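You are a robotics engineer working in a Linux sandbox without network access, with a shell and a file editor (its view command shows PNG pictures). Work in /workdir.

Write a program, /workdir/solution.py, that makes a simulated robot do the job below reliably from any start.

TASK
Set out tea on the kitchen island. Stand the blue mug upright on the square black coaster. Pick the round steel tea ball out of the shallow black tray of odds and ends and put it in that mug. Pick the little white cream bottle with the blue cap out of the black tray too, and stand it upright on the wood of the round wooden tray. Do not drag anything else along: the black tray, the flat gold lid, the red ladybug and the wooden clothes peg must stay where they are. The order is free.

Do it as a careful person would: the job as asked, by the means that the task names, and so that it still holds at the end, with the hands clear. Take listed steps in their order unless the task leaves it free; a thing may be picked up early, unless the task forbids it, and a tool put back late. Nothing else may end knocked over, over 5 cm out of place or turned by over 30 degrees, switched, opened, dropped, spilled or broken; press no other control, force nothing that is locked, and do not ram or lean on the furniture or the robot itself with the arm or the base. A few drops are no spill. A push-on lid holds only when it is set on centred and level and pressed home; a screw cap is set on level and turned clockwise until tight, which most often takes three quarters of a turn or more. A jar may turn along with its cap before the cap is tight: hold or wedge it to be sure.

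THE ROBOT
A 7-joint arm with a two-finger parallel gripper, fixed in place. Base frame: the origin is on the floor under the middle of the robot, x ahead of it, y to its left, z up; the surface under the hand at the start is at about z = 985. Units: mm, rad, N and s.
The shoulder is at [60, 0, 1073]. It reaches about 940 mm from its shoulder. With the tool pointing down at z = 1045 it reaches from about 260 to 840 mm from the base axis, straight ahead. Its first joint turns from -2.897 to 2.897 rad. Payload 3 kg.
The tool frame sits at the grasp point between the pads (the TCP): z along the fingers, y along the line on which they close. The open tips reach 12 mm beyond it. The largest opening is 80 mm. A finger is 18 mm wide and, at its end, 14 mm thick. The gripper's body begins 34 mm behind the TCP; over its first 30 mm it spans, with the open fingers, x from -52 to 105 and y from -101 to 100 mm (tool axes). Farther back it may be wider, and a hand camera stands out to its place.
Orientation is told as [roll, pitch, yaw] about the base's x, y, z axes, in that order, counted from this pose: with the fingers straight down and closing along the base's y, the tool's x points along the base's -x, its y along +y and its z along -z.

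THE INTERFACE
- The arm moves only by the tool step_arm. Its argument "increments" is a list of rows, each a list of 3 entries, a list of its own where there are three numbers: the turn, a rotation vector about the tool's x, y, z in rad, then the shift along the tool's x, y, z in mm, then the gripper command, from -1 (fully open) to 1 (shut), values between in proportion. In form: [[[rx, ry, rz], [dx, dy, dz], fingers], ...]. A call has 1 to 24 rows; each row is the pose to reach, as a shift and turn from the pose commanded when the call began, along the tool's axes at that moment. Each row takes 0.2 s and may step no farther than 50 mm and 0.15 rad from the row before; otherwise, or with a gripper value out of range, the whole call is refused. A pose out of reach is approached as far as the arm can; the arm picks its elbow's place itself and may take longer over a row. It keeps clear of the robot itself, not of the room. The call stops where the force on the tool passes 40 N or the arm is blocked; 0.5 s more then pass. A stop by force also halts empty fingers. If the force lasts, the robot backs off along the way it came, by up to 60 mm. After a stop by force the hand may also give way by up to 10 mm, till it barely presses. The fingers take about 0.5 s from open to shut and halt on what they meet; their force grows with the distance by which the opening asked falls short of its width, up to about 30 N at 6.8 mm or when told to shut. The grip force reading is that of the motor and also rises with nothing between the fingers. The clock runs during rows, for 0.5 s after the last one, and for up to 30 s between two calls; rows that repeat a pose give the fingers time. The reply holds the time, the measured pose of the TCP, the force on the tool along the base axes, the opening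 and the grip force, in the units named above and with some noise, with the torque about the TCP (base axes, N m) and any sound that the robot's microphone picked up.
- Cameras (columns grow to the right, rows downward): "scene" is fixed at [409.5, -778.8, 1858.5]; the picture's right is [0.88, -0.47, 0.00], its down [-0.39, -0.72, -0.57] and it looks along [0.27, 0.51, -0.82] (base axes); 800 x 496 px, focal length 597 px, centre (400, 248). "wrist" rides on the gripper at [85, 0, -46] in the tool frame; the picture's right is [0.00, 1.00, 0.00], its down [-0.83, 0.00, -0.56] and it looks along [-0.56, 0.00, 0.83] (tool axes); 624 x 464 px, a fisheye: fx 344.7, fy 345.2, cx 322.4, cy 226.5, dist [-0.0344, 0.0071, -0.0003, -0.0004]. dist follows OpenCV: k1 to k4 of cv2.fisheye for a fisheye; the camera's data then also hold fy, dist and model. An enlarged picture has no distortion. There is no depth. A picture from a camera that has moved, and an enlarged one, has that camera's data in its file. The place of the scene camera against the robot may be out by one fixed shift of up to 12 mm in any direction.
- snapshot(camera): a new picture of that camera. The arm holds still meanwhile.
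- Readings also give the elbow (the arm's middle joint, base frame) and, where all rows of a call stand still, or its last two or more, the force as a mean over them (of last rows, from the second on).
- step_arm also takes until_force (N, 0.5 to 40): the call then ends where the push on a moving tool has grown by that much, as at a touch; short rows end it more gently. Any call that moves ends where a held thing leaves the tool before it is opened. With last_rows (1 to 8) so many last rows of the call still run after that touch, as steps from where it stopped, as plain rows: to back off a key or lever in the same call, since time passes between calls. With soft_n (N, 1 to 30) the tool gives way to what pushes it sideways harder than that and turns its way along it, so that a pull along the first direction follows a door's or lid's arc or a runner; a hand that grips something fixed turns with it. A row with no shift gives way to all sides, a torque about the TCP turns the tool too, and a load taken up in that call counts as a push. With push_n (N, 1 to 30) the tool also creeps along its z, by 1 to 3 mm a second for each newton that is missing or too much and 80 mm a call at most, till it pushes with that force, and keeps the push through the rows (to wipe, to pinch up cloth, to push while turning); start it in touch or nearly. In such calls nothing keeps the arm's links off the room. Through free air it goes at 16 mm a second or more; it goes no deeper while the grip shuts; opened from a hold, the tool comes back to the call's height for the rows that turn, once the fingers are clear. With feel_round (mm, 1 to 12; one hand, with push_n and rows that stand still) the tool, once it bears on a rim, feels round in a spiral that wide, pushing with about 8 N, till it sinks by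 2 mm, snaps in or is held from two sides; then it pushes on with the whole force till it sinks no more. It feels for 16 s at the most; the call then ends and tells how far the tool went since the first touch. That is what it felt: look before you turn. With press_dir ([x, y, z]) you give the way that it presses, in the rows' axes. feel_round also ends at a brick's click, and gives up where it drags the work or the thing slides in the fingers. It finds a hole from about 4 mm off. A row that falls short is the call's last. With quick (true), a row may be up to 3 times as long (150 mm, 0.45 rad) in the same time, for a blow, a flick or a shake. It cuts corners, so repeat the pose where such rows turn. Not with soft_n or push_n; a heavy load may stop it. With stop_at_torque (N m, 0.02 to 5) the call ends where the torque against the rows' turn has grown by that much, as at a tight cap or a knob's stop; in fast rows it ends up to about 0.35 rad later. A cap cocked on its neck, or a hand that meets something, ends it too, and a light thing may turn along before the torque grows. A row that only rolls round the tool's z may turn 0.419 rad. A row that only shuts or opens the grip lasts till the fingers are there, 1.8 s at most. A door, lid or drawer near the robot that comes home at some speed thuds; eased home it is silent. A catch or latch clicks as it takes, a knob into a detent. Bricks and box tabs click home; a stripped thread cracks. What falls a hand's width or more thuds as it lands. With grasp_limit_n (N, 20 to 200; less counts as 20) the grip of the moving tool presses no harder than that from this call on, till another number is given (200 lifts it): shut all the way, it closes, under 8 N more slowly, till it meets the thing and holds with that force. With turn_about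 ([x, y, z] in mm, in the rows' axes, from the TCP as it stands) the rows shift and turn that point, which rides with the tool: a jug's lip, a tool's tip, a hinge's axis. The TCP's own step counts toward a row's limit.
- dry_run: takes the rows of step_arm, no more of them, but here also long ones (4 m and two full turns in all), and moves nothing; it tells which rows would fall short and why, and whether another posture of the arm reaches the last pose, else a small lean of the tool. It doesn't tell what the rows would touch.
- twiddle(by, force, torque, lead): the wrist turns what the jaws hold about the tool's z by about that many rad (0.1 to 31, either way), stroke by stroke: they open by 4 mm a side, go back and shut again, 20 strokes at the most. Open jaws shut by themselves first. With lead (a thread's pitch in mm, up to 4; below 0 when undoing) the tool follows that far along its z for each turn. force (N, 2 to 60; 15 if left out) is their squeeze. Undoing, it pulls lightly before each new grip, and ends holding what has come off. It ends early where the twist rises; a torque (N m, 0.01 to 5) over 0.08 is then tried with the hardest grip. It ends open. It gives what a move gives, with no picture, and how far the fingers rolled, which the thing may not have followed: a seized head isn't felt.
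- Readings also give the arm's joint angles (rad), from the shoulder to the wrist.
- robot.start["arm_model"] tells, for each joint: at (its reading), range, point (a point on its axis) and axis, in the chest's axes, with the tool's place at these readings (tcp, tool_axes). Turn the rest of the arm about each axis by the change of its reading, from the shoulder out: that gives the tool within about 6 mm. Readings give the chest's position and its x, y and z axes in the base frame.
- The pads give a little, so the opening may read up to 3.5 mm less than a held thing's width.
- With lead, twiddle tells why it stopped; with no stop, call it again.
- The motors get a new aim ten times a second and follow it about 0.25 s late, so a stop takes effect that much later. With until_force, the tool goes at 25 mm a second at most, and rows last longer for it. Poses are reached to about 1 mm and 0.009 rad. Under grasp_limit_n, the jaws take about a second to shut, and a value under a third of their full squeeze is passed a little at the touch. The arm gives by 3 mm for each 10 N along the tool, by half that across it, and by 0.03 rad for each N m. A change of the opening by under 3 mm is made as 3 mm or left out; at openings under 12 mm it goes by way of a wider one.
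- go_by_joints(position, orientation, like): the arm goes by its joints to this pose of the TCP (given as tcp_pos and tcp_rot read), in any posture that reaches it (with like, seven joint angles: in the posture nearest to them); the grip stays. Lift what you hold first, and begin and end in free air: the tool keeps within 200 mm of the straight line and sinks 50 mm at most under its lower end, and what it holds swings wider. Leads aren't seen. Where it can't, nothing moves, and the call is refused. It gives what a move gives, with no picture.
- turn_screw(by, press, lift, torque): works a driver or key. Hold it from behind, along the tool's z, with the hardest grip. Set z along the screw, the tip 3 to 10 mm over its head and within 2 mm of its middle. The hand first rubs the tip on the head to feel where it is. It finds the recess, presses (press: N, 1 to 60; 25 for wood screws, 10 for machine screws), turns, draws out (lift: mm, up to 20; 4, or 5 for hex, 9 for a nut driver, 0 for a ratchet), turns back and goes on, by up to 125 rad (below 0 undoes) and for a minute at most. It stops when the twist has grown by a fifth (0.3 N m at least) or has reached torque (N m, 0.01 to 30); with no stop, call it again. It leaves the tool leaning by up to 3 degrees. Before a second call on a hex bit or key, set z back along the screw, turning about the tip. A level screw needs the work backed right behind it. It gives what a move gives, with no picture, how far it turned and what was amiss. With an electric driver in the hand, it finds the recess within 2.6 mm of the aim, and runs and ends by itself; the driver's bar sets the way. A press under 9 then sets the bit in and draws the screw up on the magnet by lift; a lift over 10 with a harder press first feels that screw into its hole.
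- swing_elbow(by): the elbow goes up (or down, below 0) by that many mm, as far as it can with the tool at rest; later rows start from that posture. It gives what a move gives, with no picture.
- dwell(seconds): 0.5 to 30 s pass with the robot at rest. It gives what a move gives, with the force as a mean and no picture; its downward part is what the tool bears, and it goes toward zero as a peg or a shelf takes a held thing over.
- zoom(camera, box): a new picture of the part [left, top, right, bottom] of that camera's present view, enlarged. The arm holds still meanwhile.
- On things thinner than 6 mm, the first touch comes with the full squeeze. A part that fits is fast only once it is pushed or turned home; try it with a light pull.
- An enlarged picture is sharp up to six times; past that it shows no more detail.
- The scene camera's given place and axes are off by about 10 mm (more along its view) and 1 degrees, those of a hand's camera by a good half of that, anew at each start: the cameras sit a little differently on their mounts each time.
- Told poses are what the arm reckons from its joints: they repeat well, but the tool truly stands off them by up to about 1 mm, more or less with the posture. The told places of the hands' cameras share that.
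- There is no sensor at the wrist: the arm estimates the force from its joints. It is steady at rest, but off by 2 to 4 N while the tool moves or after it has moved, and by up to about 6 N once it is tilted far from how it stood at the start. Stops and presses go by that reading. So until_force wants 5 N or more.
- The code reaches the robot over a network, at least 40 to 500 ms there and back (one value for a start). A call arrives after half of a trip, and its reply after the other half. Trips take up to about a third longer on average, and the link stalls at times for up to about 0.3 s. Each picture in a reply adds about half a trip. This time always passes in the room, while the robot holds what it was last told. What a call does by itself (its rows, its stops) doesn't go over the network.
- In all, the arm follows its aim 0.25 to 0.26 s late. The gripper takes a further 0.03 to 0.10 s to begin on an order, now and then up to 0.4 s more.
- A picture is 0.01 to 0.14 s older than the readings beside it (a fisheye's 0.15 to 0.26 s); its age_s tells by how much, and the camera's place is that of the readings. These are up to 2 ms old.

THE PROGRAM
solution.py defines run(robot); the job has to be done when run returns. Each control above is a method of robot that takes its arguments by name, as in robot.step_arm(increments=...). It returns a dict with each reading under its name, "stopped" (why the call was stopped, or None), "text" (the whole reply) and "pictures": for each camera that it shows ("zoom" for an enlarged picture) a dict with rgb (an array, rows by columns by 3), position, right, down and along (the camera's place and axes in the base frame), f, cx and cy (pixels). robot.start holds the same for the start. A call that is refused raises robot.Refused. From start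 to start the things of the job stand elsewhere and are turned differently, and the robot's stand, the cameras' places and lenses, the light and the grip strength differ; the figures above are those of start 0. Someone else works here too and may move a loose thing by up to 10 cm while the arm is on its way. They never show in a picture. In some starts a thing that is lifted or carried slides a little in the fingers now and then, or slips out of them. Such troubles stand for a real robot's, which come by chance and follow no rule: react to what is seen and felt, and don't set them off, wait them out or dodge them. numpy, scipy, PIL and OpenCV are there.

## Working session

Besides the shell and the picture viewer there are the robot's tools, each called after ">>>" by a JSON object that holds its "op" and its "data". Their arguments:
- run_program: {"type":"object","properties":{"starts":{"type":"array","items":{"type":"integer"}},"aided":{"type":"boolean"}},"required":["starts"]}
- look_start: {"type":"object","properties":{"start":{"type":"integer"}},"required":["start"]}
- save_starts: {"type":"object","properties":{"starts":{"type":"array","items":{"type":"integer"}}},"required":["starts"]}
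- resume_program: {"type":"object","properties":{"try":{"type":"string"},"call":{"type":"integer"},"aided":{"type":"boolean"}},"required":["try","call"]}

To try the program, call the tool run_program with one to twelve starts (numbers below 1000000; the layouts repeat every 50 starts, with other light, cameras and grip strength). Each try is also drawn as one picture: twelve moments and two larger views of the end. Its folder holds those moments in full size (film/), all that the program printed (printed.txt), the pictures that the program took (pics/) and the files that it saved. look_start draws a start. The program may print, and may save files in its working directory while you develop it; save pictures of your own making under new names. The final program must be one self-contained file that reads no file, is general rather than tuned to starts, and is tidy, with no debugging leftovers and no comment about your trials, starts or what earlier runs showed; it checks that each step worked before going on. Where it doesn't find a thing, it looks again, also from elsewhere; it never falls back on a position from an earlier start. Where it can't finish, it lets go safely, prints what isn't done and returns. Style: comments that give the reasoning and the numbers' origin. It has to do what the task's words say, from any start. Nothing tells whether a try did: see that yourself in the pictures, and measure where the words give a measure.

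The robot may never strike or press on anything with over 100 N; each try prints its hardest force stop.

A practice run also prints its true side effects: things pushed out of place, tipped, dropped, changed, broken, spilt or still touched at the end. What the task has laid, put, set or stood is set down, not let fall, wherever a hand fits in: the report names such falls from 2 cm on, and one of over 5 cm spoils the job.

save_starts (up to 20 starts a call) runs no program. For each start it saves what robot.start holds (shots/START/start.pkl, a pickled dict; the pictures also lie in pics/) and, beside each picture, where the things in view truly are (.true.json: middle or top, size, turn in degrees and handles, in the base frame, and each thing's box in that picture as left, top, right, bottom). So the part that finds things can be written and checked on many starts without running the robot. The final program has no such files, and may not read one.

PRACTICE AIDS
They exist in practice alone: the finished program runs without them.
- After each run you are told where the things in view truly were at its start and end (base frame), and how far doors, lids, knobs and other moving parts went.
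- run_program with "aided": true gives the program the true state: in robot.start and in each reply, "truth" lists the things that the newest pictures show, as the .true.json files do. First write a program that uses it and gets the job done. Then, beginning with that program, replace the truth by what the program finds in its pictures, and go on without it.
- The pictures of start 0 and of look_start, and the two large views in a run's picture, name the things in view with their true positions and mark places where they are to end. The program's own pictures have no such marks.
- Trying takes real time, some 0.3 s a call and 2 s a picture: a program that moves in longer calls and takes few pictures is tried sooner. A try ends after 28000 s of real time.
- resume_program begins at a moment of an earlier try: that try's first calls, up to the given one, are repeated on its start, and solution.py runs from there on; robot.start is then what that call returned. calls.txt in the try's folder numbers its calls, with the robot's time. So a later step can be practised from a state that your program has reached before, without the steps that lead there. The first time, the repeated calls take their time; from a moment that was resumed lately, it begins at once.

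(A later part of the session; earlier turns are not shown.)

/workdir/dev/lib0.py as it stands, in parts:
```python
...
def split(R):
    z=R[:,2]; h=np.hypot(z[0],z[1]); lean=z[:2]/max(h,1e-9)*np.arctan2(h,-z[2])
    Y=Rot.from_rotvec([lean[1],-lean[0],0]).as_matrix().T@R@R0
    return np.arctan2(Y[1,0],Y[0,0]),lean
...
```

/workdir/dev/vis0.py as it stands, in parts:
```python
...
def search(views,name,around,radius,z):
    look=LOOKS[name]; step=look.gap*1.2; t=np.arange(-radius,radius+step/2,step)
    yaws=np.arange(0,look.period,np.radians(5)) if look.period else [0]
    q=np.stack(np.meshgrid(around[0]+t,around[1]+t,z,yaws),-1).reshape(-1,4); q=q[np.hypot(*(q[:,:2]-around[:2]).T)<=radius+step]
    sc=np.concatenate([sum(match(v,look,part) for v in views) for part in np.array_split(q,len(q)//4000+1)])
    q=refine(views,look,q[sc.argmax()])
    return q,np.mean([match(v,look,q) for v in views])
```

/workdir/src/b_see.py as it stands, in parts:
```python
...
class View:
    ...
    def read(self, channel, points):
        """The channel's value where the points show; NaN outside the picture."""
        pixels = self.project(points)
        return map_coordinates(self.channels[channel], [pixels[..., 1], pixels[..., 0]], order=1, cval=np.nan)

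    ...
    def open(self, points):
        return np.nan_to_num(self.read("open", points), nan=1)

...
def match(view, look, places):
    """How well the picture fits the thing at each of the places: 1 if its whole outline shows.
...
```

```bash
cd /workdir; python - <<'E'
import glob,re
n=0
for d in sorted(glob.glob('runs/*/out.txt')):
    if d[5:8] in('028','025'): continue
    t=open(d).read().split('\n'); n+=1; held=None
    for i,l in enumerate(t):
        m=re.match(r'   ~ (\w+) \[(.*)\] z ([\d.]+) tilt (\d+)',l)
        if not m: continue
        v=[float(x) for x in m[2].split()]; dist=(v[0]**2+v[1]**2)**.5
        if abs(v[2])<6 and 15<dist<130:
            prev=[x for x in t[:i] if x.startswith(('#','Trou','REL'))][-2:]; nxt=[x for x in t[i:] if x.startswith('#')][:1]
            print(d[5:-8],m[1],v,m[4],'|',' / '.join(p[:42] for p in prev),'=>',nxt and nxt[0][:40])
print(n)
E
```

```text
011_start18 mug [-1.0, 16.0, 0.0] 0 | #23 look_at<locate<locate_mug [ 592.  274. / #24 confirm<set_mug<achieve [ 647.  243. 1 => #25 look_at<locate<mug_is_set [ 593.  25
011_start18 ball [-1.0, 16.0, 0.0] 63 | #23 look_at<locate<locate_mug [ 592.  274. / #24 confirm<set_mug<achieve [ 647.  243. 1 => #25 look_at<locate<mug_is_set [ 593.  25
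017_start15 mug [66.0, -12.0, 0.0] 0 |  => #0 experiment<run<<module> [ 432.  611. 
018_start16 mug [-1.0, -17.0, 0.0] 0 | #25 confirm<set_mug<achieve [ 164.  293. 1 / Trouble: the arm was stopped: stopped in r => #26 look_at<locate<set_mug [ 529.  267. 
019_start51 ball [82.0, 39.0, -3.0] 115 | REL #17 ball lifted lean -0 w 39.8 [0. 0.  / Trouble: the arm was stopped: stopped in r => #18 look_at<locate<locate_mug [ 862.   4
019_start58 ball [42.0, -52.0, -5.0] 13 | REL #47 mug lifted lean 10 w 5.8 [-0. -2.  / REL #48 mug hover lean 10 w 5.8 [-0. -2.   => #49 look_at<locate<mug_is_set [ 330.  56
019_start60 ball [8.0, -18.0, -2.0] 63 | REL #17 ball lifted lean 0 w 40.3 [-1.  1. / Trouble: the arm was stopped: stopped in r => #18 look_at<locate<locate_mug [ 539.  67
019_start60 ladybug [11.0, 23.0, 0.0] 0 | REL #17 ball lifted lean 0 w 40.3 [-1.  1. / Trouble: the arm was stopped: stopped in r => #18 look_at<locate<locate_mug [ 539.  67
019_start60 ball [-98.0, -38.0, 0.0] 65 | REL #28 mug lifted lean 34 w 6.2 [-1.  2.  / Trouble: the arm was stopped: stopped in r => #29 look_at<locate<mug_is_set [ 364.  72
023_start60 mug [-124.0, 38.0, 2.0] 3 | #22 confirm<set_mug<achieve [ 536.  714. 1 / REL #23 mug lifted lean 34 w 6.2 [1. 1. 1. => #24 set_mug<achieve<run [ 413.  749. 108
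023_start60 ball [-111.0, 58.0, 5.0] 64 | #22 confirm<set_mug<achieve [ 536.  714. 1 / REL #23 mug lifted lean 34 w 6.2 [1. 1. 1. => #24 set_mug<achieve<run [ 413.  749. 108
027_start156 ball [-22.0, 27.0, -3.0] 115 | #17 confirm<put_ball_in<achieve [ 248.  29 / Trouble: the arm was stopped: stopped in r => #18 look_at<locate<locate_mug [ 539.  41
029_start205 ball [-27.0, 26.0, 0.0] 0 | #15 look_at<locate<locate_mug [ 489.  562. / #16 look_at<locate<ball_is_in [ 173.  390. => #17 confirm<put_ball_in<achieve [ 228.  
029_start205 ball [72.0, -2.0, -2.0] 63 | REL #25 ball lifted lean -0 w 34.6 [0. 1.  / Trouble: the arm was stopped: stopped in r => #26 look_at<locate<locate_mug [ 487.  59
029_start205 peg [-1.0, -16.0, 0.0] 0 | REL #25 ball lifted lean -0 w 34.6 [0. 1.  / Trouble: the arm was stopped: stopped in r => #26 look_at<locate<locate_mug [ 487.  59
99
```

```bash
cd /workdir; grep -h 'REL.*ball' runs/0[12]*/out.txt | sed 's/REL #[0-9]* //' | awk '{$1=$1};1' | python3 -c "
import sys,re,collections
c=collections.Counter()
for l in sys.stdin:
    m=re.search(r'w ([\d.]+) \[(.*)\]',l)
    if m:
        v=[float(x) for x in m[2].split()]
        if max(map(abs,v))>2.5: print(l.strip())
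"; for d in runs/029_*; do grep -A4 'put_ball_in<achieve<run' $d/out.txt | grep -E 'put_ball|arm' | head -2 | cut -c1-75 | tr '\n' ' '; echo; done; grep -h 'REL.*bottle' runs/0[12]*/out.txt | python3 -c "
import sys,re
for l in sys.stdin:
    m=re.search(r'w ([\d.]+) \[(.*)\]',l)
    if m and max(abs(float(x)) for x in m[2].split())>3.5: print(l.strip())
"
```

```text
ball lifted lean 1 w 40.0 [-1. -2. 12.] tilt 25
ball lifted lean -0 w 34.4 [1. 1. 5.] tilt 128
ball lifted lean 0 w 34.5 [3. 2. 1.] tilt 115
ball lifted lean -0 w 34.8 [-5. -1. 3.] tilt 117
ball lifted lean -0 w 34.7 [ 5. -1. 1.] tilt 117
ball lifted lean 0 w 35.1 [4. 1. 2.] tilt 61
ball lifted lean -0 w 34.6 [0. 1. 3.] tilt 1
#19 put_ball_in<achieve<run [ 427.  679. 1126.] [  0. -10.  40.] t 163.8     arm [426.6, 678.7, 1073.5] w 40.2 F [-1.0, 1.3, -0.6] stopped in row 21 
#25 put_ball_in<achieve<run [ 152.  329. 1123.] [ 0. -0. 40.] t 188.3     arm [152.3, 329.3, 1089.2] w 40.2 F [2.0, -0.2, 0.3] stopped in row 14: 
#17 put_ball_in<achieve<run [ 548.  361. 1126.] [ 0. -0. 40.] t 125.2     arm [548.7, 360.9, 1070.9] w 39.7 F [0.6, -0.3, 0.5] stopped in row 21: 
#20 put_ball_in<achieve<run [ 602. -222. 1126.] [-0. -0.  0.] t 148.8     arm [600.6, -221.5, 1089.1] w 40.8 F [-0.5, -1.9, 0.3] stopped in row 1 
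#17 put_ball_in<achieve<run [ 908.   16. 1124.] [ -0. -30.   0.] t 144.5     arm [907.6, 15.8, 1078.7] w 40.3 F [-0.5, -0.9, 0.1] stopped in row 19: 
#21 put_ball_in<achieve<run [ 360.  534. 1125.] [ 0. -0. 40.] t 141.1     arm [359.4, 534.3, 1079.7] w 40.3 F [-1.2, 1.2, -1.1] stopped in row 18 
#31 put_ball_in<achieve<run [ 545.  580. 1125.] [ -0.  -5. 100.] t 289.8     arm [543.6, 581.5, 1070.5] w 36.0 F [-0.9, -0.8, 1.0] stopped in row 21 
#17 put_ball_in<achieve<run [ 601. -220. 1125.] [-0.  0. -0.] t 138.2     arm [600.8, -220.3, 1089.6] w 40.4 F [-0.2, 0.0, 2.6] stopped in row 14 
#19 put_ball_in<achieve<run [ 758.  -44. 1125.] [ 0.  0. -0.] t 146.0     arm [757.9, -44.1, 1071.4] w 40.4 F [-1.4, -1.9, 2.8] stopped in row 21 
#17 put_ball_in<achieve<run [ 722.  349. 1125.] [-0. -5. 40.] t 137.1     arm [721.6, 348.8, 1077.7] w 40.3 F [1.5, 0.7, 1.2] stopped in row 19:  
#26 put_ball_in<achieve<run [ 432.  571. 1125.] [ 0.  0. 40.] t 155.8     arm [431.0, 572.1, 1072.4] w 40.0 F [0.0, -0.5, 0.2] stopped in row 21: 
#17 put_ball_in<achieve<run [ 952.  -31. 1122.] [  0. -45.  10.] t 143.3     arm [952.3, -32.2, 1079.5] w 39.9 F [1.4, -0.4, 3.0] stopped in row 17: 
```

```bash
cd /workdir; cat build.sh; wc -l src/*; cat src/a_head.py src/b_see.py
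```

```text
#!/bin/sh
cd /workdir/src; cat a_head.py b_see.py c_move.py d_job.py $@ > ../solution.py; python -m pyflakes ../solution.py 2>/dev/null; python -c "import ast;ast.parse(open('/workdir/solution.py').read())"; wc -l ../solution.py
   82 src/a_head.py
  333 src/b_see.py
  253 src/c_move.py
  638 src/d_job.py
   37 src/x1.py
   29 src/x2.py
   17 src/x3.py
   35 src/x4.py
   74 src/z_dev.py
 1498 total
"""Set out tea: the bottle onto the wooden tray, the tea ball into the mug, the mug onto the coaster.

The bottle goes first, because it stands in the hand's way over the ball. The ball goes in while the mug is
still on the island, because the flowers hang over the coaster. Things are found by fitting their outlines to
the pictures, and each is looked at again just before it is touched and after it has been left.

Units are mm, rad and N, in the base frame.
A place is [x, y, z of the thing's foot, turn]. A pose of the tool is [x, y, z, roll, pitch, yaw].
"""
from collections import namedtuple
from contextlib import suppress
from itertools import chain

import cv2
import numpy as np
from scipy.ndimage import map_coordinates
from scipy.spatial.transform import Rotation

# The island's height is given with the task; the other measures are those of the things themselves.
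ISLAND = 985.0
TRAY_FLOOR, TRAY_RIM = ISLAND + 4, ISLAND + 25
TRAY_SIZE = np.array([213.0, 122.0])        # along the inner edge of the rim
WOOD, WOOD_RADIUS = ISLAND + 31, 165.0
COASTER_SIDE, COASTER_THICKNESS = 90.0, 8.0
MUG_RADIUS, MUG_HEIGHT, MUG_FLOOR = 40.0, 92.0, 6.0
HANDLE = np.array([(52, 77), (62, 77), (70, 69), (73, 52), (70, 35), (60, 27)], float)  # (out from axis, up)
BOTTLE_RADIUS, BOTTLE_HEIGHT = 17.0, 125.0
BALL_RADIUS = 20.0

UP = np.array([0.0, 0.0, 1.0])


class Trouble(Exception):
    """A step did not go as planned; the job looks again and starts that step anew."""


class Stuck(Trouble):
    """A step has no way, or its thing is not to be seen: it has to wait till the other steps are done."""


def unit(v):
    return v / np.maximum(np.linalg.norm(v, axis=-1, keepdims=True), 1e-9)


def dot(a, b):
    return (a * b).sum(-1, keepdims=True)


def wrap(angle):
    return (angle + np.pi) % (2 * np.pi) - np.pi


def heading(angle):
    return np.stack([np.cos(angle), np.sin(angle), np.zeros_like(angle)], -1)


def circle(count):
    return np.arange(count) * 2 * np.pi / count


def apart(a, b):
    """Distance in the plan view."""
    return np.linalg.norm(a[..., :2] - b[..., :2], axis=-1)


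def combinations(*choices):
    return [grid.ravel() for grid in np.meshgrid(*choices, indexing="ij")]


def patch(centre, radius, step):
    """Grid points [x, y] that fill a circle."""
    ticks = step * np.arange(-int(radius / step), int(radius / step) + 1)
    points = np.stack(combinations(ticks, ticks), 1)
    return centre[:2] + points[np.hypot(*points.T) <= radius]


def around(place, radius, step):
    """Copies of a place or pose, moved to the points of a patch round it."""
    points = patch(place, radius, step)
    return np.c_[points, np.tile(place[2:], (len(points), 1))]


# ---------------------------------------------------------------------------------------------- seeing

def colour_cast(rgb):
    """The camera's tint in log colour: the commonest near-grey among the brighter, unclipped pixels."""
    pixels = cv2.GaussianBlur(rgb, (0, 0), 1.5)[::2, ::2].reshape(-1, 3).astype(float)
    pixels = pixels[pixels.max(1) < 248]
    tints = np.log(pixels[pixels.mean(1) >= np.median(pixels.mean(1))] + 8)
    tints -= tints[:, 1:2]
    cast = np.zeros(3)
    for width in (0.1, 0.07, 0.05, 0.05):
        weights = np.exp(-0.5 * ((tints - cast) ** 2).sum(1) / width ** 2) + 1e-12
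        cast = weights @ tints / weights.sum()
    return cast


class View:
    """A picture that can be read at points of the room.

    `mount` corrects the told place of the camera: a shift and a turn in the camera's own axes. All views of
    one camera share that array, so a calibration holds for earlier views too.
    """

    def __init__(self, picture, cast, mount):
        self.mount = mount
        self.told_eye = np.array(picture["position"], float)
        self.told_axes = np.array([picture[key] for key in ("right", "down", "along")], float)
        self.focal = np.array([picture["f"], picture.get("fy", picture["f"])])
        self.centre = np.array([picture["cx"], picture["cy"]])
        self.fisheye = picture.get("dist")

        # Differences of log colours don't change with the brightness; the 8 quiets the grain in the dark.
        rgb = cv2.GaussianBlur(picture["rgb"].astype(np.float32), (0, 0), 0.7)
        logs = np.log(rgb + 8) - cast.astype(np.float32)
        r, g, b = np.moveaxis(logs, 2, 0)
        light = (r + g + b) / 3
        gold = np.clip(np.minimum(g - b, g - b - 2 * (r - g - 0.2)), 0, 1)
        self.channels = {
            "light": light,
            "dark": -light,
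            "blue": np.clip(np.minimum(b - r, 3 * np.minimum(g - r + 0.02, b - g)), -0.05, 0.6),
            "red": np.clip(r - np.maximum(g, b) - 0.3, 0, 1),
            "gold": gold,
            "gold or glare": gold + 0.4 * light,
            "orange": np.clip(np.minimum(r - g, g - b), 0, 1),
            "tan": np.clip(r - b, 0, 0.3) + 0.5 * np.minimum(light - np.percentile(light, 85) + 0.25, 0),
            "white": light - 2 * np.abs(r - b - 0.08),
            "grey": np.clip((0.5 - np.ptp(logs, axis=2)) / 0.2, 0, 1),
            "open": np.ones_like(light),
        }
        # The direction of edges, as cosine and sine of twice its angle, so that it is the same whichever side
        # is the brighter. The square root evens out the grain, which stays under a slope of 0.15 a pixel.
        even = np.sqrt(cv2.GaussianBlur(rgb, (0, 0), 0.7))
        dx, dy = cv2.Sobel(even, -1, 1, 0) / 8, cv2.Sobel(even, -1, 0, 1) / 8
        xx, yy, xy = [cv2.GaussianBlur(part.mean(2), (0, 0), 1.2) for part in (dx * dx, dy * dy, dx * dy)]
        self.channels["slope"] = np.sqrt(xx + yy)
        self.channels["edge cos"] = (xx - yy) / (xx + yy + 0.15 ** 2)
        self.channels["edge sin"] = 2 * xy / (xx + yy + 0.15 ** 2)

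    @property
    def eye(self):
        return self.told_eye + self.mount[:3] @ self.told_axes

    @property
    def axes(self):
        return Rotation.from_rotvec(self.mount[3:]).as_matrix() @ self.told_axes

    def project(self, points):
        seen = (points - self.eye) @ self.axes.T
        if self.fisheye is None:
            scale = 1 / np.maximum(seen[..., 2], 1e-3)
        else:
            off_axis = np.hypot(seen[..., 0], seen[..., 1]) + 1e-9
            angle = np.minimum(np.arctan2(off_axis, seen[..., 2]), 1.5)
            scale = angle * np.polyval([*self.fisheye[::-1], 1], angle * angle) / off_axis
        return seen[..., :2] * scale[..., None] * self.focal + self.centre

    def read(self, channel, points):
        """The channel's value where the points show; NaN outside the picture."""
        pixels = self.project(points)
        return map_coordinates(self.channels[channel], [pixels[..., 1], pixels[..., 0]], order=1, cval=np.nan)

    def shows(self, points):
        return np.isfinite(self.read("light", np.atleast_2d(points)))

    def hide(self, cylinders):
        """Mark what lies behind these upright cylinders (x, y, radius, bottom, top) as out of sight."""
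        for x, y, radius, *ends in cylinders:
            rings = np.vstack([[x, y, z] + (radius + 3) * heading(circle(24)) for z in ends])
            cv2.fillConvexPoly(self.channels["open"], cv2.convexHull(self.project(rings).astype(np.int32)), 0)

    def open(self, points):
        return np.nan_to_num(self.read("open", points), nan=1)

    def pixel_size(self, points):
        return np.linalg.norm(points - self.eye, axis=-1, keepdims=True) / self.focal[0]

    def step_down(self, channel, points, outward, gap):
        """By how much the channel falls across an outline, from `gap` inside it to `gap` outside."""
        return np.nan_to_num(self.read(channel, points - gap * outward) - self.read(channel, points + gap * outward))

    def edge_across(self, points, outward):
        """1 where an edge runs along the outline, -1 where one crosses it, 0 where there is none."""
        x, y = np.moveaxis(unit(self.project(points + outward) - self.project(points)), -1, 0)
        return np.nan_to_num(self.read("edge cos", points) * (x * x - y * y) + self.read("edge sin", points) * 2 * x * y)


# An outline is a function of places and the eye. It gives points on the thing's silhouette and, for each, the
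# direction out of the thing, square to the line of sight.

def prism(corners, normals, low, high):
    """An upright prism shows its lower edge on the side of the eye and its upper edge on the far side."""
    def outline(places, eye):
        x, y = heading(places[..., 3:]), heading(places[..., 3:] + np.pi / 2)
        points = places[..., None, :3] + corners[:, :1] * x + corners[:, 1:2] * y
        out = normals[:, :1] * x + normals[:, 1:2] * y
        points = points + np.where(dot(eye - points, out) > 0, low, high) * UP
        return points, unit(np.cross(np.cross(UP, out), eye - points))
    return outline


def disc(radius, low, high, count, facing=1):
    return prism(radius * heading(circle(count)), facing * heading(circle(count)), low, high)


def slab(size, low, high, count):
    along, half = np.linspace(-0.4, 0.4, count), np.full(count, 0.5)     # short of the rounded corners
    corners = np.vstack([np.c_[along, half], np.c_[along, -half], np.c_[half, along], np.c_[-half, along]])
    return prism(corners * size, np.repeat([[0, 1], [0, -1], [1, 0], [-1, 0]], count, 0), low, high)


def flanks(radius, low, high, count):
    """The two lines along which the sight grazes an upright cylinder."""
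    def outline(places, eye):
        to_eye = (eye - places[..., None, :3]) * [1, 1, 0]
        cos = radius / np.maximum(np.linalg.norm(to_eye, axis=-1, keepdims=True), radius)
        sin = np.repeat([1, -1], count)[:, None] * np.sqrt(1 - cos * cos)
        out = cos * unit(to_eye) + sin * unit(np.cross(UP, to_eye))
        heights = np.where(cos < 1, np.tile(np.linspace(low, high, count), 2)[:, None], high)
        return places[..., None, :3] + radius * out + heights * UP, out
    return outline


def sphere(radius, height, count):
    def outline(places, eye):
        centre = places[..., None, :3] + height * UP
        to_eye = unit(eye - centre)
        side = unit(np.cross([1, 0, 0], to_eye))
        out = np.cos(circle(count))[:, None] * side + np.sin(circle(count))[:, None] * np.cross(to_eye, side)
        return centre + radius * out, out
    return outline


def joined(*parts):
    def outline(places, eye):
        points, outward = zip(*[part(places, eye) for part in parts])
        return np.concatenate(points, -2), np.concatenate(outward, -2)
    return outline


# How a thing looks: its outline; the channel that marks it and the step in it that counts as a full edge; how
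# far to either side of the outline that is read; the height to aim at; the share of a perfect match that counts
# as found, about midway between the thing and clutter; the turn after which it looks the same (0 if round);
# and what must show beside the outline (channel, value, how far inside it; outside if below 0).
Look = namedtuple("Look", "outline channel contrast gap height enough period fills", defaults=(0, ()))
Sight = namedtuple("Sight", "score place")
LOOKS = {
    # The inner edge of the blue rim against the white inside is the one line that shows from every side.
    "mug": Look(disc(36.7, 93, 93, 32, facing=-1), "blue", 0.15, 1.7, 92, 0.6),
    "held mug": Look(disc(39, 1, 92, 48), "blue", 0.15, 2.5, 46, 0),
    "bottle": Look(joined(disc(8.5, 107.7, 126.2, 16), flanks(8.5, 111, 122, 3)), "blue", 0.2, 2, 115, 0.65),
    # Polished steel has no colour of its own, so the ball is told by the direction of its edge, and from a lamp's
    # glint by the detail that it mirrors. Its measures lie between those of the flange level and on edge.
    "ball": Look(sphere(19.5, 19, 32), None, None, 1.5, 19, 0.42, fills=[("grey", 1, 10), ("slope", 0.3, 10)]),
    "flange": Look(disc(21.7, 21.7, 21.7, 24), "light", 0.45, 1.5, 20, 0.65, fills=[("grey", 1, 8)]),
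    "lid": Look(disc(34.8, 3.8, 5, 32), "gold or glare", 0.25, 4, 4, 0.65, fills=[("gold", 0.15, 12), ("grey", 1, -8)]),
    "ladybug": Look(sphere(15, 4, 24), "red", 0.25, 4, 4, 0.6),
    "tray": Look(slab(TRAY_SIZE, 22, 25, 10), "dark", 0.3, 4, 25, 0.35, period=np.pi),
    "coaster": Look(slab(COASTER_SIDE, 3.5, 7.7, 8), "dark", 0.5, 4, 8, 0.7, period=np.pi / 2),
    "wood": Look(disc(WOOD_RADIUS, 17, 31, 48), "tan", 0.12, 8, 31, 0.4),
    "vase": Look(joined(flanks(40, 25, 145, 9), disc(37, 3, 160, 8)), "orange", 0.12, 8, 90, 0.65,
                 fills=[("orange", 0.2, 25)]),
    "candle": Look(joined(flanks(45, 20, 85, 5), disc(44, 3, 94, 16)), "white", 0.15, 6, 50, 0.7),
}


def match(view, look, places):
    """How well the picture fits the thing at each of the places: 1 if its whole outline shows.

    What is known to be hidden doesn't count against it, as long as some two fifths of the outline are left.
    """
    points, outward = look.outline(places, view.eye)
    if look.channel is None:
        fits = view.edge_across(points, outward)
    else:
        gap = np.maximum(look.gap, 1.1 * view.pixel_size(places[..., None, :3]))
        fits = np.clip(view.step_down(look.channel, points, outward, gap) / look.contrast, -0.5, 1)
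    in_sight = view.open(points)
    fit = (fits * in_sight).mean(-1) / np.maximum(in_sight.mean(-1), 0.42)
    for channel, value, depth in look.fills:
        inside = view.read(channel, points[..., ::3, :] - depth * outward[..., ::3, :])
        fit = fit * np.nan_to_num(np.minimum(inside / value, 1), nan=1).mean(-1)
    return fit


def edges(view, look, place, reach):
    """The outline, how far outside of it the picture's edge lies at each point, and how clear that edge is."""
    points, outward = look.outline(place, view.eye)
    pixel = view.pixel_size(points).mean()
    span = max(reach * look.gap, 2.5 * pixel)
    offsets, gap = np.linspace(-span, span, 25), max(pixel, span / 5)
    steps = view.step_down(look.channel, points[:, None] + offsets[:, None] * outward[:, None], outward[:, None], gap)
    top = steps.max(1)
    near_top = np.abs(offsets - offsets[steps.argmax(1), None]) <= 2 * gap
    peak = np.maximum(steps - 0.7 * top[:, None], 0) * near_top + 1e-12
    clarity = np.clip(top / look.contrast - 0.2, 0, 1) * view.open(points)
    return points, outward, peak @ offsets / peak.sum(1), clarity


def robust_fit(equations, stiffness, rest=0.0):
    """Least squares over (rows, values, weights) that lets go of outliers; `stiffness` draws it toward `rest`."""
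    rows, values, clarity = [np.concatenate(part) for part in zip(*equations)]
    weights = clarity
    for _ in range(8):
        solution = np.linalg.solve(rows.T @ (rows * weights[:, None]) + np.diag(stiffness),
                                   rows.T @ (weights * values) + stiffness * rest)
        misfit = np.abs(values - rows @ solution)
        weights = clarity / (1 + (misfit / max(2.5 * np.median(misfit), 0.2)) ** 2) ** 2
    return solution


def plateau(values, fits):
    """The middle of the values that fit about as well as the best."""
    return np.average(values, 0, np.exp(20 * (fits - fits.max())))


def sharpen(views, look, place):
    """Bring a place from the search grid to a fraction of a pixel."""
    place = place.copy()
    if look.channel is None:
        near = around(place, 4, 0.5)
        return plateau(near, np.mean([match(view, look, near) for view in views], 0))
    for reach in (2, 1.2, 1):
        equations = []
        for view in views:
            points, outward, offset, clarity = edges(view, look, place, reach)
            turning = np.cross(points - place[:3], outward)[:, 2] * (look.period > 0)
            equations.append((np.c_[outward[:, :2], turning], offset, clarity))
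        place[[0, 1, 3]] += robust_fit(equations, np.full(3, 0.05))
    return place


def find(views, name, near, radius, level, enough=None):
    """The named thing's place within `radius` of `near`, or None. `level` is the height of its foot, or a
    function that gives it for points [x, y]."""
    look = LOOKS[name]
    points = patch(near, radius, 1.2 * look.gap)
    points = np.c_[points, level(points) if callable(level) else np.full(len(points), level)]
    points = points[np.any([view.shows(points + look.height * UP) for view in views], 0)]
    if not len(points):
        return None
    turns = np.arange(0, look.period, np.radians(5)) if look.period else [0.0]
    places = np.c_[np.repeat(points, len(turns), 0), np.tile(turns, len(points))]
    batches = np.array_split(places, len(places) // 2000 + 1)
    best = places[np.concatenate([sum(match(view, look, batch) for view in views) for batch in batches]).argmax()]
    views = [view for view in views if view.shows(best[:3] + look.height * UP)[0]]
    place = sharpen(views, look, best)
    score = max(match(view, look, place) for view in views)     # other things may hide it in some views
    return place if score >= (enough or look.enough) else None


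def clearest(views, name, near, radius, level):
    """The match and the place in the one view that shows the thing best, for views that don't agree as yet."""
    places = [(view, find([view], name, near, radius, level)) for view in views]
    sights = [Sight(match(view, LOOKS[name], place), place) for view, place in places if place is not None]
    return max(sights, key=lambda sight: sight.score, default=Sight(0, None))


def calibrate(views, places):
    """Find how the hand camera really sits on its mount, and correct the views and the rough `places`.

    Things of known height must show at one place from all sides. The task gives the mount's error as some
    5 mm, more along the view, and half a degree; that is the prior.
    """
    mount, count = views[0].mount, 2 * len(places)
    stiffness = np.r_[0.3 / np.array([4, 4, 9, 0.008, 0.008, 0.008]) ** 2, np.full(count, 1e-4)]
    for radius in (40, 12, 5):
        equations = []
        for index, (name, place) in enumerate(places.items()):
            for view in views:
                seen = find([view], name, place, radius, place[2])
                if seen is not None:
                    points, outward, offset, clarity = edges(view, LOOKS[name], seen, 1)
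                    rows = np.c_[-outward @ view.axes.T, np.cross(points - view.eye, outward) @ view.axes.T,
                                 np.zeros((len(points), count))]
                    rows[:, 6 + 2 * index:8 + 2 * index] = outward[:, :2]
                    equations.append((rows, offset + outward @ (seen - place)[:3], clarity))
        if len(equations) < 5:      # two numbers a sighting, against the mount's six and two things' places
            raise Trouble("too few things in sight to calibrate the hand camera")
        change = robust_fit(equations, stiffness, np.r_[-mount, np.zeros(count)])
        mount += change[:6]
        for place, shift in zip(places.values(), change[6:].reshape(-1, 2)):
            place[:2] += shift


def handle_direction(views, mug):
    """Where the handle points, or None if it doesn't show. Only sight lines that miss the mug's body count."""
    angles = circle(120)
    points = mug[:3] + HANDLE[:, :1] * heading(angles)[:, None] + HANDLE[:, 1:] * UP
    votes = np.zeros(len(angles))
    for view in views:
        beside = np.ones(points.shape[:2], bool)
        for z in mug[2] + np.linspace(0, MUG_HEIGHT, 12):
            crossing = view.eye + (points - view.eye) * (z - view.eye[2]) / (points[..., 2:] - view.eye[2])
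            beside &= apart(crossing, mug) > MUG_RADIUS + 3
        blue = np.clip(view.read("blue", points) / 0.12 - 1, -1, 1)
        votes += (np.nan_to_num(blue) * beside).sum(1)
    votes = sum(np.roll(votes, shift) for shift in (-1, 0, 1)) / 3       # the handle is some 9 degrees wide
    return angles[votes.argmax()] if votes.max() >= 2 else None


def holds_ball(view, mug):
    """In its own shadow the ball's outline is weak, but it fills the mug's plain floor with detail: the mean
    slope there is 0.19 or more with it, and 0.13 at the most, from glare, without it."""
    floor = patch(mug, 24, 1)
    return view.read("slope", np.c_[floor, np.full(len(floor), mug[2] + MUG_FLOOR)]).mean() > 0.16


def sag(view, mug):
    """How far below its reckoned place the mug hangs in the fingers."""
    drops = np.arange(-4, 28, 2)
    return plateau(drops, match(view, LOOKS["held mug"], mug - drops[:, None] * np.r_[UP, 0]))
```

```bash
cd /workdir; cat src/c_move.py
```

```text
# ---------------------------------------------------------------------------------------------- the arm

# From the task's description of the robot and the joint axes of its arm model.
SHOULDER = np.array([60.0, 0.0, 1073.0])
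UPPER_ARM, FOREARM, FOREARM_CRANK = 326.6, 392.8, 0.212
WRIST_BACK, WRIST_SIDE = 207.4, 88.0        # from the TCP back along the tool, then across to the wrist joint
CAMERA = np.array([85.0, 0.0, -46.0])
YAWS = circle(36)
AMPLE_ROOM, LEAST_ROOM = 15.0, 3.0      # on the way; places are known to some 2 mm, and the arm cuts corners

# The mast on the robot's stand and the box on its top (x, y, radius, bottom, top), measured in scene pictures.
MAST = [(-150, 180, 40, 0, 1430), (-120, 180, 110, 1420, 1650)]

# Balls (x, y, z, radius) in the tool frame that cover the gripper's body, its camera and the wrist.
HAND = np.array([(0, y, -52, 18) for y in np.linspace(-84, 84, 11)]
                + [(x, y, z, 20) for x in (-11, 11) for z in (-76, -98) for y in np.linspace(-82, 82, 7)]
                + [(-41, 0, -54, 18), (-41, 0, -70, 18), (93, 0, -64, 26), (55, 0, -88, 16), (0, 75, -125, 18),
                   (-42, -42, -135, 32), (-60, -60, -135, 24)]
                + [(0, 0, z, 50) for z in (-135, -175, -215, -240)], float)
NOTHING = np.zeros((0, 4))


def fingers(opening):
    """Balls that cover the tips (18 x 14 mm, to 12 mm beyond the TCP) and the knuckles above them."""
    tip = [(x, opening / 2 + y, 9, 3) for x in (-6.5, 0, 6.5) for y in (2.5, 12)] + [(0, opening / 2 + 16, -16, 11)]
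    return np.vstack([tip, np.array(tip) * [1, -1, 1, 1]])


def bearing(point):
    """The way that the arm points to reach it."""
    return np.arctan2(point[..., 1] - SHOULDER[1], point[..., 0] - SHOULDER[0])


def tool_axes(poses):
    return Rotation.from_euler("xyz", poses[..., 3:]).as_matrix() @ np.diag([-1.0, 1.0, -1.0])


def pose_at(point, yaw, lean=0.0, roll=0.0):
    """Poses whose fingers lean toward the direction `yaw`, away from the camera.

    The yaw is unwrapped round the middle of the last joint's range, 45 degrees past the way the arm points,
    so that a plain blend of two poses never winds that joint through its stop.
    """
    x, y, z, yaw, lean, roll = np.broadcast_arrays(*np.moveaxis(np.asarray(point, float), -1, 0), yaw, lean, roll)
    middle = bearing(np.stack([x, y], -1)) + np.pi / 4
    return np.stack([x, y, z, roll, -lean, middle + wrap(yaw - middle)], -1)


def shifted(poses, shift):
    return np.concatenate([poses[..., :3] + shift, poses[..., 3:]], -1)


def backed_off(poses, distance=20):
    """Drawn back along the fingers and raised by 40 mm."""
    return shifted(poses, 40 * UP - distance * tool_axes(poses)[..., 2])


def in_hand(balls, pose):
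    """Balls given in the base frame, as they ride in the tool frame once gripped at `pose`."""
    return np.c_[(balls[:, :3] - pose[:3]) @ tool_axes(pose), balls[:, 3]]


def riding(balls, poses):
    return poses[:, None, :3] + np.einsum("nij,kj->nki", tool_axes(poses), balls[:, :3])


def arm_shape(poses):
    """Balls along the arm in its elbow-up posture (centres, radii), and how far it is from its limits (mm)."""
    axes = tool_axes(poses)
    along = axes[:, :, 2]
    hub = poses[:, :3] - WRIST_BACK * along
    forearm = unit(hub - SHOULDER)
    for _ in range(4):      # the wrist's offset and the forearm's direction depend on each other
        link = unit(forearm - dot(forearm, along) * along)
        wrist = hub - WRIST_SIDE * link
        span, out = np.linalg.norm(wrist - SHOULDER, axis=1, keepdims=True), unit(wrist - SHOULDER)
        up = unit(UP - out[:, 2:] * out)
        drop = np.arccos(np.clip((span ** 2 + FOREARM ** 2 - UPPER_ARM ** 2) / (2 * span * FOREARM), -1, 1))
        forearm = np.cos(drop + FOREARM_CRANK) * out - np.sin(drop + FOREARM_CRANK) * up
    elbow = wrist - FOREARM * (np.cos(drop) * out - np.sin(drop) * up)
    bend = np.arccos(np.clip(dot(forearm, along), -1, 1))
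    twist = wrap(np.arctan2(dot(link, axes[:, :, 1]), -dot(link, axes[:, :, 0])) + np.pi / 4)
    left = unit(np.cross(forearm, along))
    centres = np.stack([wrist, wrist + 85 * left, wrist + 85 * left - 80 * forearm,
                        wrist + 60 * left - 160 * forearm, wrist - 240 * forearm, elbow], 1)
    radii = np.array([58, 48, 45, 50, 60, 80])
    # The stretched arm spans 719 mm. Near the last two joints' stops, or with a straight wrist, the robot would
    # swing its elbow down toward the island; a hundredth of a radian counts as a millimetre. It dodges its own
    # mast by itself, which gains it some 45 mm.
    slack = np.min([2 * (714 - span), span - 260, 100 * (bend - 0.25), 100 * (2.9 - bend),
                    100 * (2.62 - np.abs(twist)), 2 * (clearance(centres, radii, MAST)[:, None] + 45)], 0)
    return centres, radii, slack[:, 0]


def clearance(centres, radii, obstacles):
    """The least gap between sets of balls and upright cylinders (x, y, radius, bottom, top)."""
    least = np.full(centres.shape[:-1], np.inf)
    for x, y, radius, bottom, top in obstacles:
        across = np.hypot(centres[..., 0] - x, centres[..., 1] - y) - radius
        over = np.maximum(centres[..., 2] - top, bottom - centres[..., 2])
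        gap = np.hypot(np.maximum(across, 0), np.maximum(over, 0)) + np.minimum(np.maximum(across, over), 0)
        least = np.minimum(least, gap)
    return (least - radii).min(-1)


def room(poses, obstacles, load=NOTHING):
    """The margin at each pose, in mm, to the obstacles and to the arm's limits; below 0 it can't be taken."""
    balls = np.vstack([HAND, load])
    centres, radii, slack = arm_shape(poses)
    return np.min([slack, clearance(centres, radii, obstacles),
                   clearance(riding(balls, poses), balls[:, 3], obstacles)], 0)


def length(a, b):
    """How far the hand goes between two poses; its rim is some 100 mm from the TCP."""
    return np.linalg.norm((b - a)[..., :3], axis=-1) + 100 * np.linalg.norm((b - a)[..., 3:], axis=-1)


def rows_through(poses, step):
    """Poses along straight legs, at most `step` mm and 0.12 rad apart (a row may turn by 0.15)."""
    legs = []
    for a, b in zip(poses, poses[1:]):
        count = int(np.ceil(max(1, np.linalg.norm((b - a)[:3]) / step, np.abs(b - a)[3:].sum() / 0.12)))
        legs.append(np.linspace(a, b, count + 1)[1:])
    return np.vstack(legs)


def least_room(starts, ends, obstacles, load):
    """The least margin along each of the straight legs."""
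    starts, ends = np.broadcast_arrays(np.atleast_2d(starts), ends)
    poses = np.linspace(starts, ends, 3 + int(length(starts, ends).max() / 20), axis=1)
    return room(poses.reshape(-1, 6), obstacles, load).reshape(len(starts), -1).min(1)


def ways_out(pose, obstacles, load, keep_lean):
    """Poses that the hand can go to straight from this one, and the margin on the way to each.

    It rises, and draws back toward the shoulder or along its fingers. As the pose itself may be in a tight spot,
    a way that gets no tighter counts as free.
    """
    inward = bearing(pose) + np.pi
    rise, back, angle, straighten = combinations(
        [0, 40, 90, 160, 260], [0, 60, 130, 220], [inward, inward - 0.9, inward + 0.9, pose[5] + np.pi],
        [0] if keep_lean else [0, 1])
    poses = shifted(np.tile(pose, (len(rise), 1)), rise[:, None] * UP + back[:, None] * heading(angle))
    poses[:, 3:5] *= 1 - straighten[:, None]
    poses = np.unique(poses, axis=0)
    margins, tight = least_room(pose, poses, obstacles, load), room(pose[None], obstacles, load)[0] - 2
    passable = margins >= min(LEAST_ROOM, tight)
    return poses[passable], np.where(margins >= tight, AMPLE_ROOM, np.minimum(margins, AMPLE_ROOM))[passable]


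def route(start, goal, obstacles, load, keep_lean):
    """Corners of a short and roomy way to the goal, or None. `keep_lean` is for a load that has to stay upright.

    The hand gets clear at either end first, and turns on the leg between the two.
    """
    (outs, out_room), (ins, in_room) = (ways_out(end, obstacles, load, keep_lean) for end in (start, goal))
    i, j = combinations(range(len(outs)), range(len(ins)))
    outs, ins, end_room = outs[i], ins[j], np.minimum(out_room[i], in_room[j])
    order = np.argsort(length(start, outs) + length(outs, ins) + length(ins, goal) - 50 * end_room)
    order = order[np.unique(np.geomspace(1, len(order), 900).astype(int)) - 1]      # all short ways, few long ones
    best, way = LEAST_ROOM, None
    for batch in np.array_split(order, len(order) // 20 + 1):
        margins = np.minimum(least_room(outs[batch], ins[batch], obstacles, load), end_room[batch])
        if margins.max() > best:
            best, way = margins.max(), [outs[batch[margins.argmax()]], ins[batch[margins.argmax()]], goal]
        if best == AMPLE_ROOM:
            break
    return way


def level_route(start, goal, obstacles, load):
    """Corners of a way that goes round things instead of over them, or None."""
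    corners = around((start + goal) / 2, 320, 40)
    margins = np.minimum(least_room(start, corners, obstacles, load), least_room(corners, goal, obstacles, load))
    best = np.argmax(np.minimum(margins, AMPLE_ROOM) - 0.03 * (length(start, corners) + length(corners, goal)))
    return [corners[best], goal] if margins[best] > LEAST_ROOM else None


class Arm:
    """Moves to poses of the base frame. Each call starts from the measured pose, so that no error adds up."""

    def __init__(self, robot):
        self.robot = robot
        self.opening = 80.0
        self.take(robot.start)

    def take(self, readings):
        self.readings = readings
        roll, pitch, yaw = readings["tcp_rot"]
        self.pose = pose_at(readings["tcp_pos"], yaw, -pitch, roll)
        self.width = readings["gripper_width"]

    def send(self, rows, **options):
        """Run the rows; gives why the robot stopped, or None."""
        for first in range(0, len(rows), 24):
            part, axes = rows[first:first + 24], tool_axes(self.pose)
            turns = Rotation.from_matrix(axes.T @ tool_axes(part)).as_rotvec()
            shifts = (part[:, :3] - self.pose[:3]) @ axes
            grip = 1 - self.opening / 40
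            self.take(self.robot.step_arm(
                increments=[[turn.tolist(), shift.tolist(), grip] for turn, shift in zip(turns, shifts)], **options))
            if self.readings["stopped"]:
                return self.readings["stopped"]
            miss = self.pose - part[-1]
            if np.linalg.norm(miss[:3]) > 6 or np.abs(wrap(miss[3:])).max() > 0.05:
                raise Trouble("the arm fell short of its aim")
        return None

    def move(self, *goals, step=40):
        """Move through free air. The last pose is repeated, as the arm and its pictures lag by 0.25 s each."""
        stopped = self.send(rows_through([self.pose, *goals, goals[-1]], step))
        if stopped:
            raise Trouble(f"the arm was stopped: {stopped}")

    def is_twisted(self):
        """Left to itself the upper arm rolls ever farther: the elbow leaves the place that arm_shape reckons with,
        and at last the shoulder turns over and meets its stop."""
        return abs(self.readings["joint angles"][2]) > 0.8

    def untwist(self):
        """Bring the upper arm's roll back to nought. The hand swings out by some 100 mm and returns."""
        like = [float(bearing(self.pose)), 0, 0, self.readings["joint angles"][3], 0, *self.readings["joint angles"][5:]]
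        self.take(self.robot.go_by_joints(
            position=self.readings["tcp_pos"], orientation=self.readings["tcp_rot"], like=like))

    def feel(self, goal, force):
        """Move slowly toward the goal; True if something was touched on the way.

        The force reading wanders by 2 to 4 N in motion, so a touch counts only if it comes again at the same
        place after the tool has drawn back a little.
        """
        touch, back = None, 3 * unit((self.pose - goal)[:3])
        for _ in range(5):
            stopped = self.send(rows_through([self.pose, goal], 3), until_force=force)
            if not stopped:
                return False
            if "left the tool" in stopped:
                raise Trouble(f"the arm was stopped: {stopped}")
            if touch is not None and np.linalg.norm(self.pose[:3] - touch) < 1.5:
                break
            touch = self.pose[:3]
            self.move(shifted(self.pose, back))
        return True

    def grip(self, opening):
        """Set the fingers and give them the 0.6 s that they need; gives the width that they then have."""
        self.opening = opening
        self.send(np.tile(self.pose, (3, 1)))
        return self.width
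```

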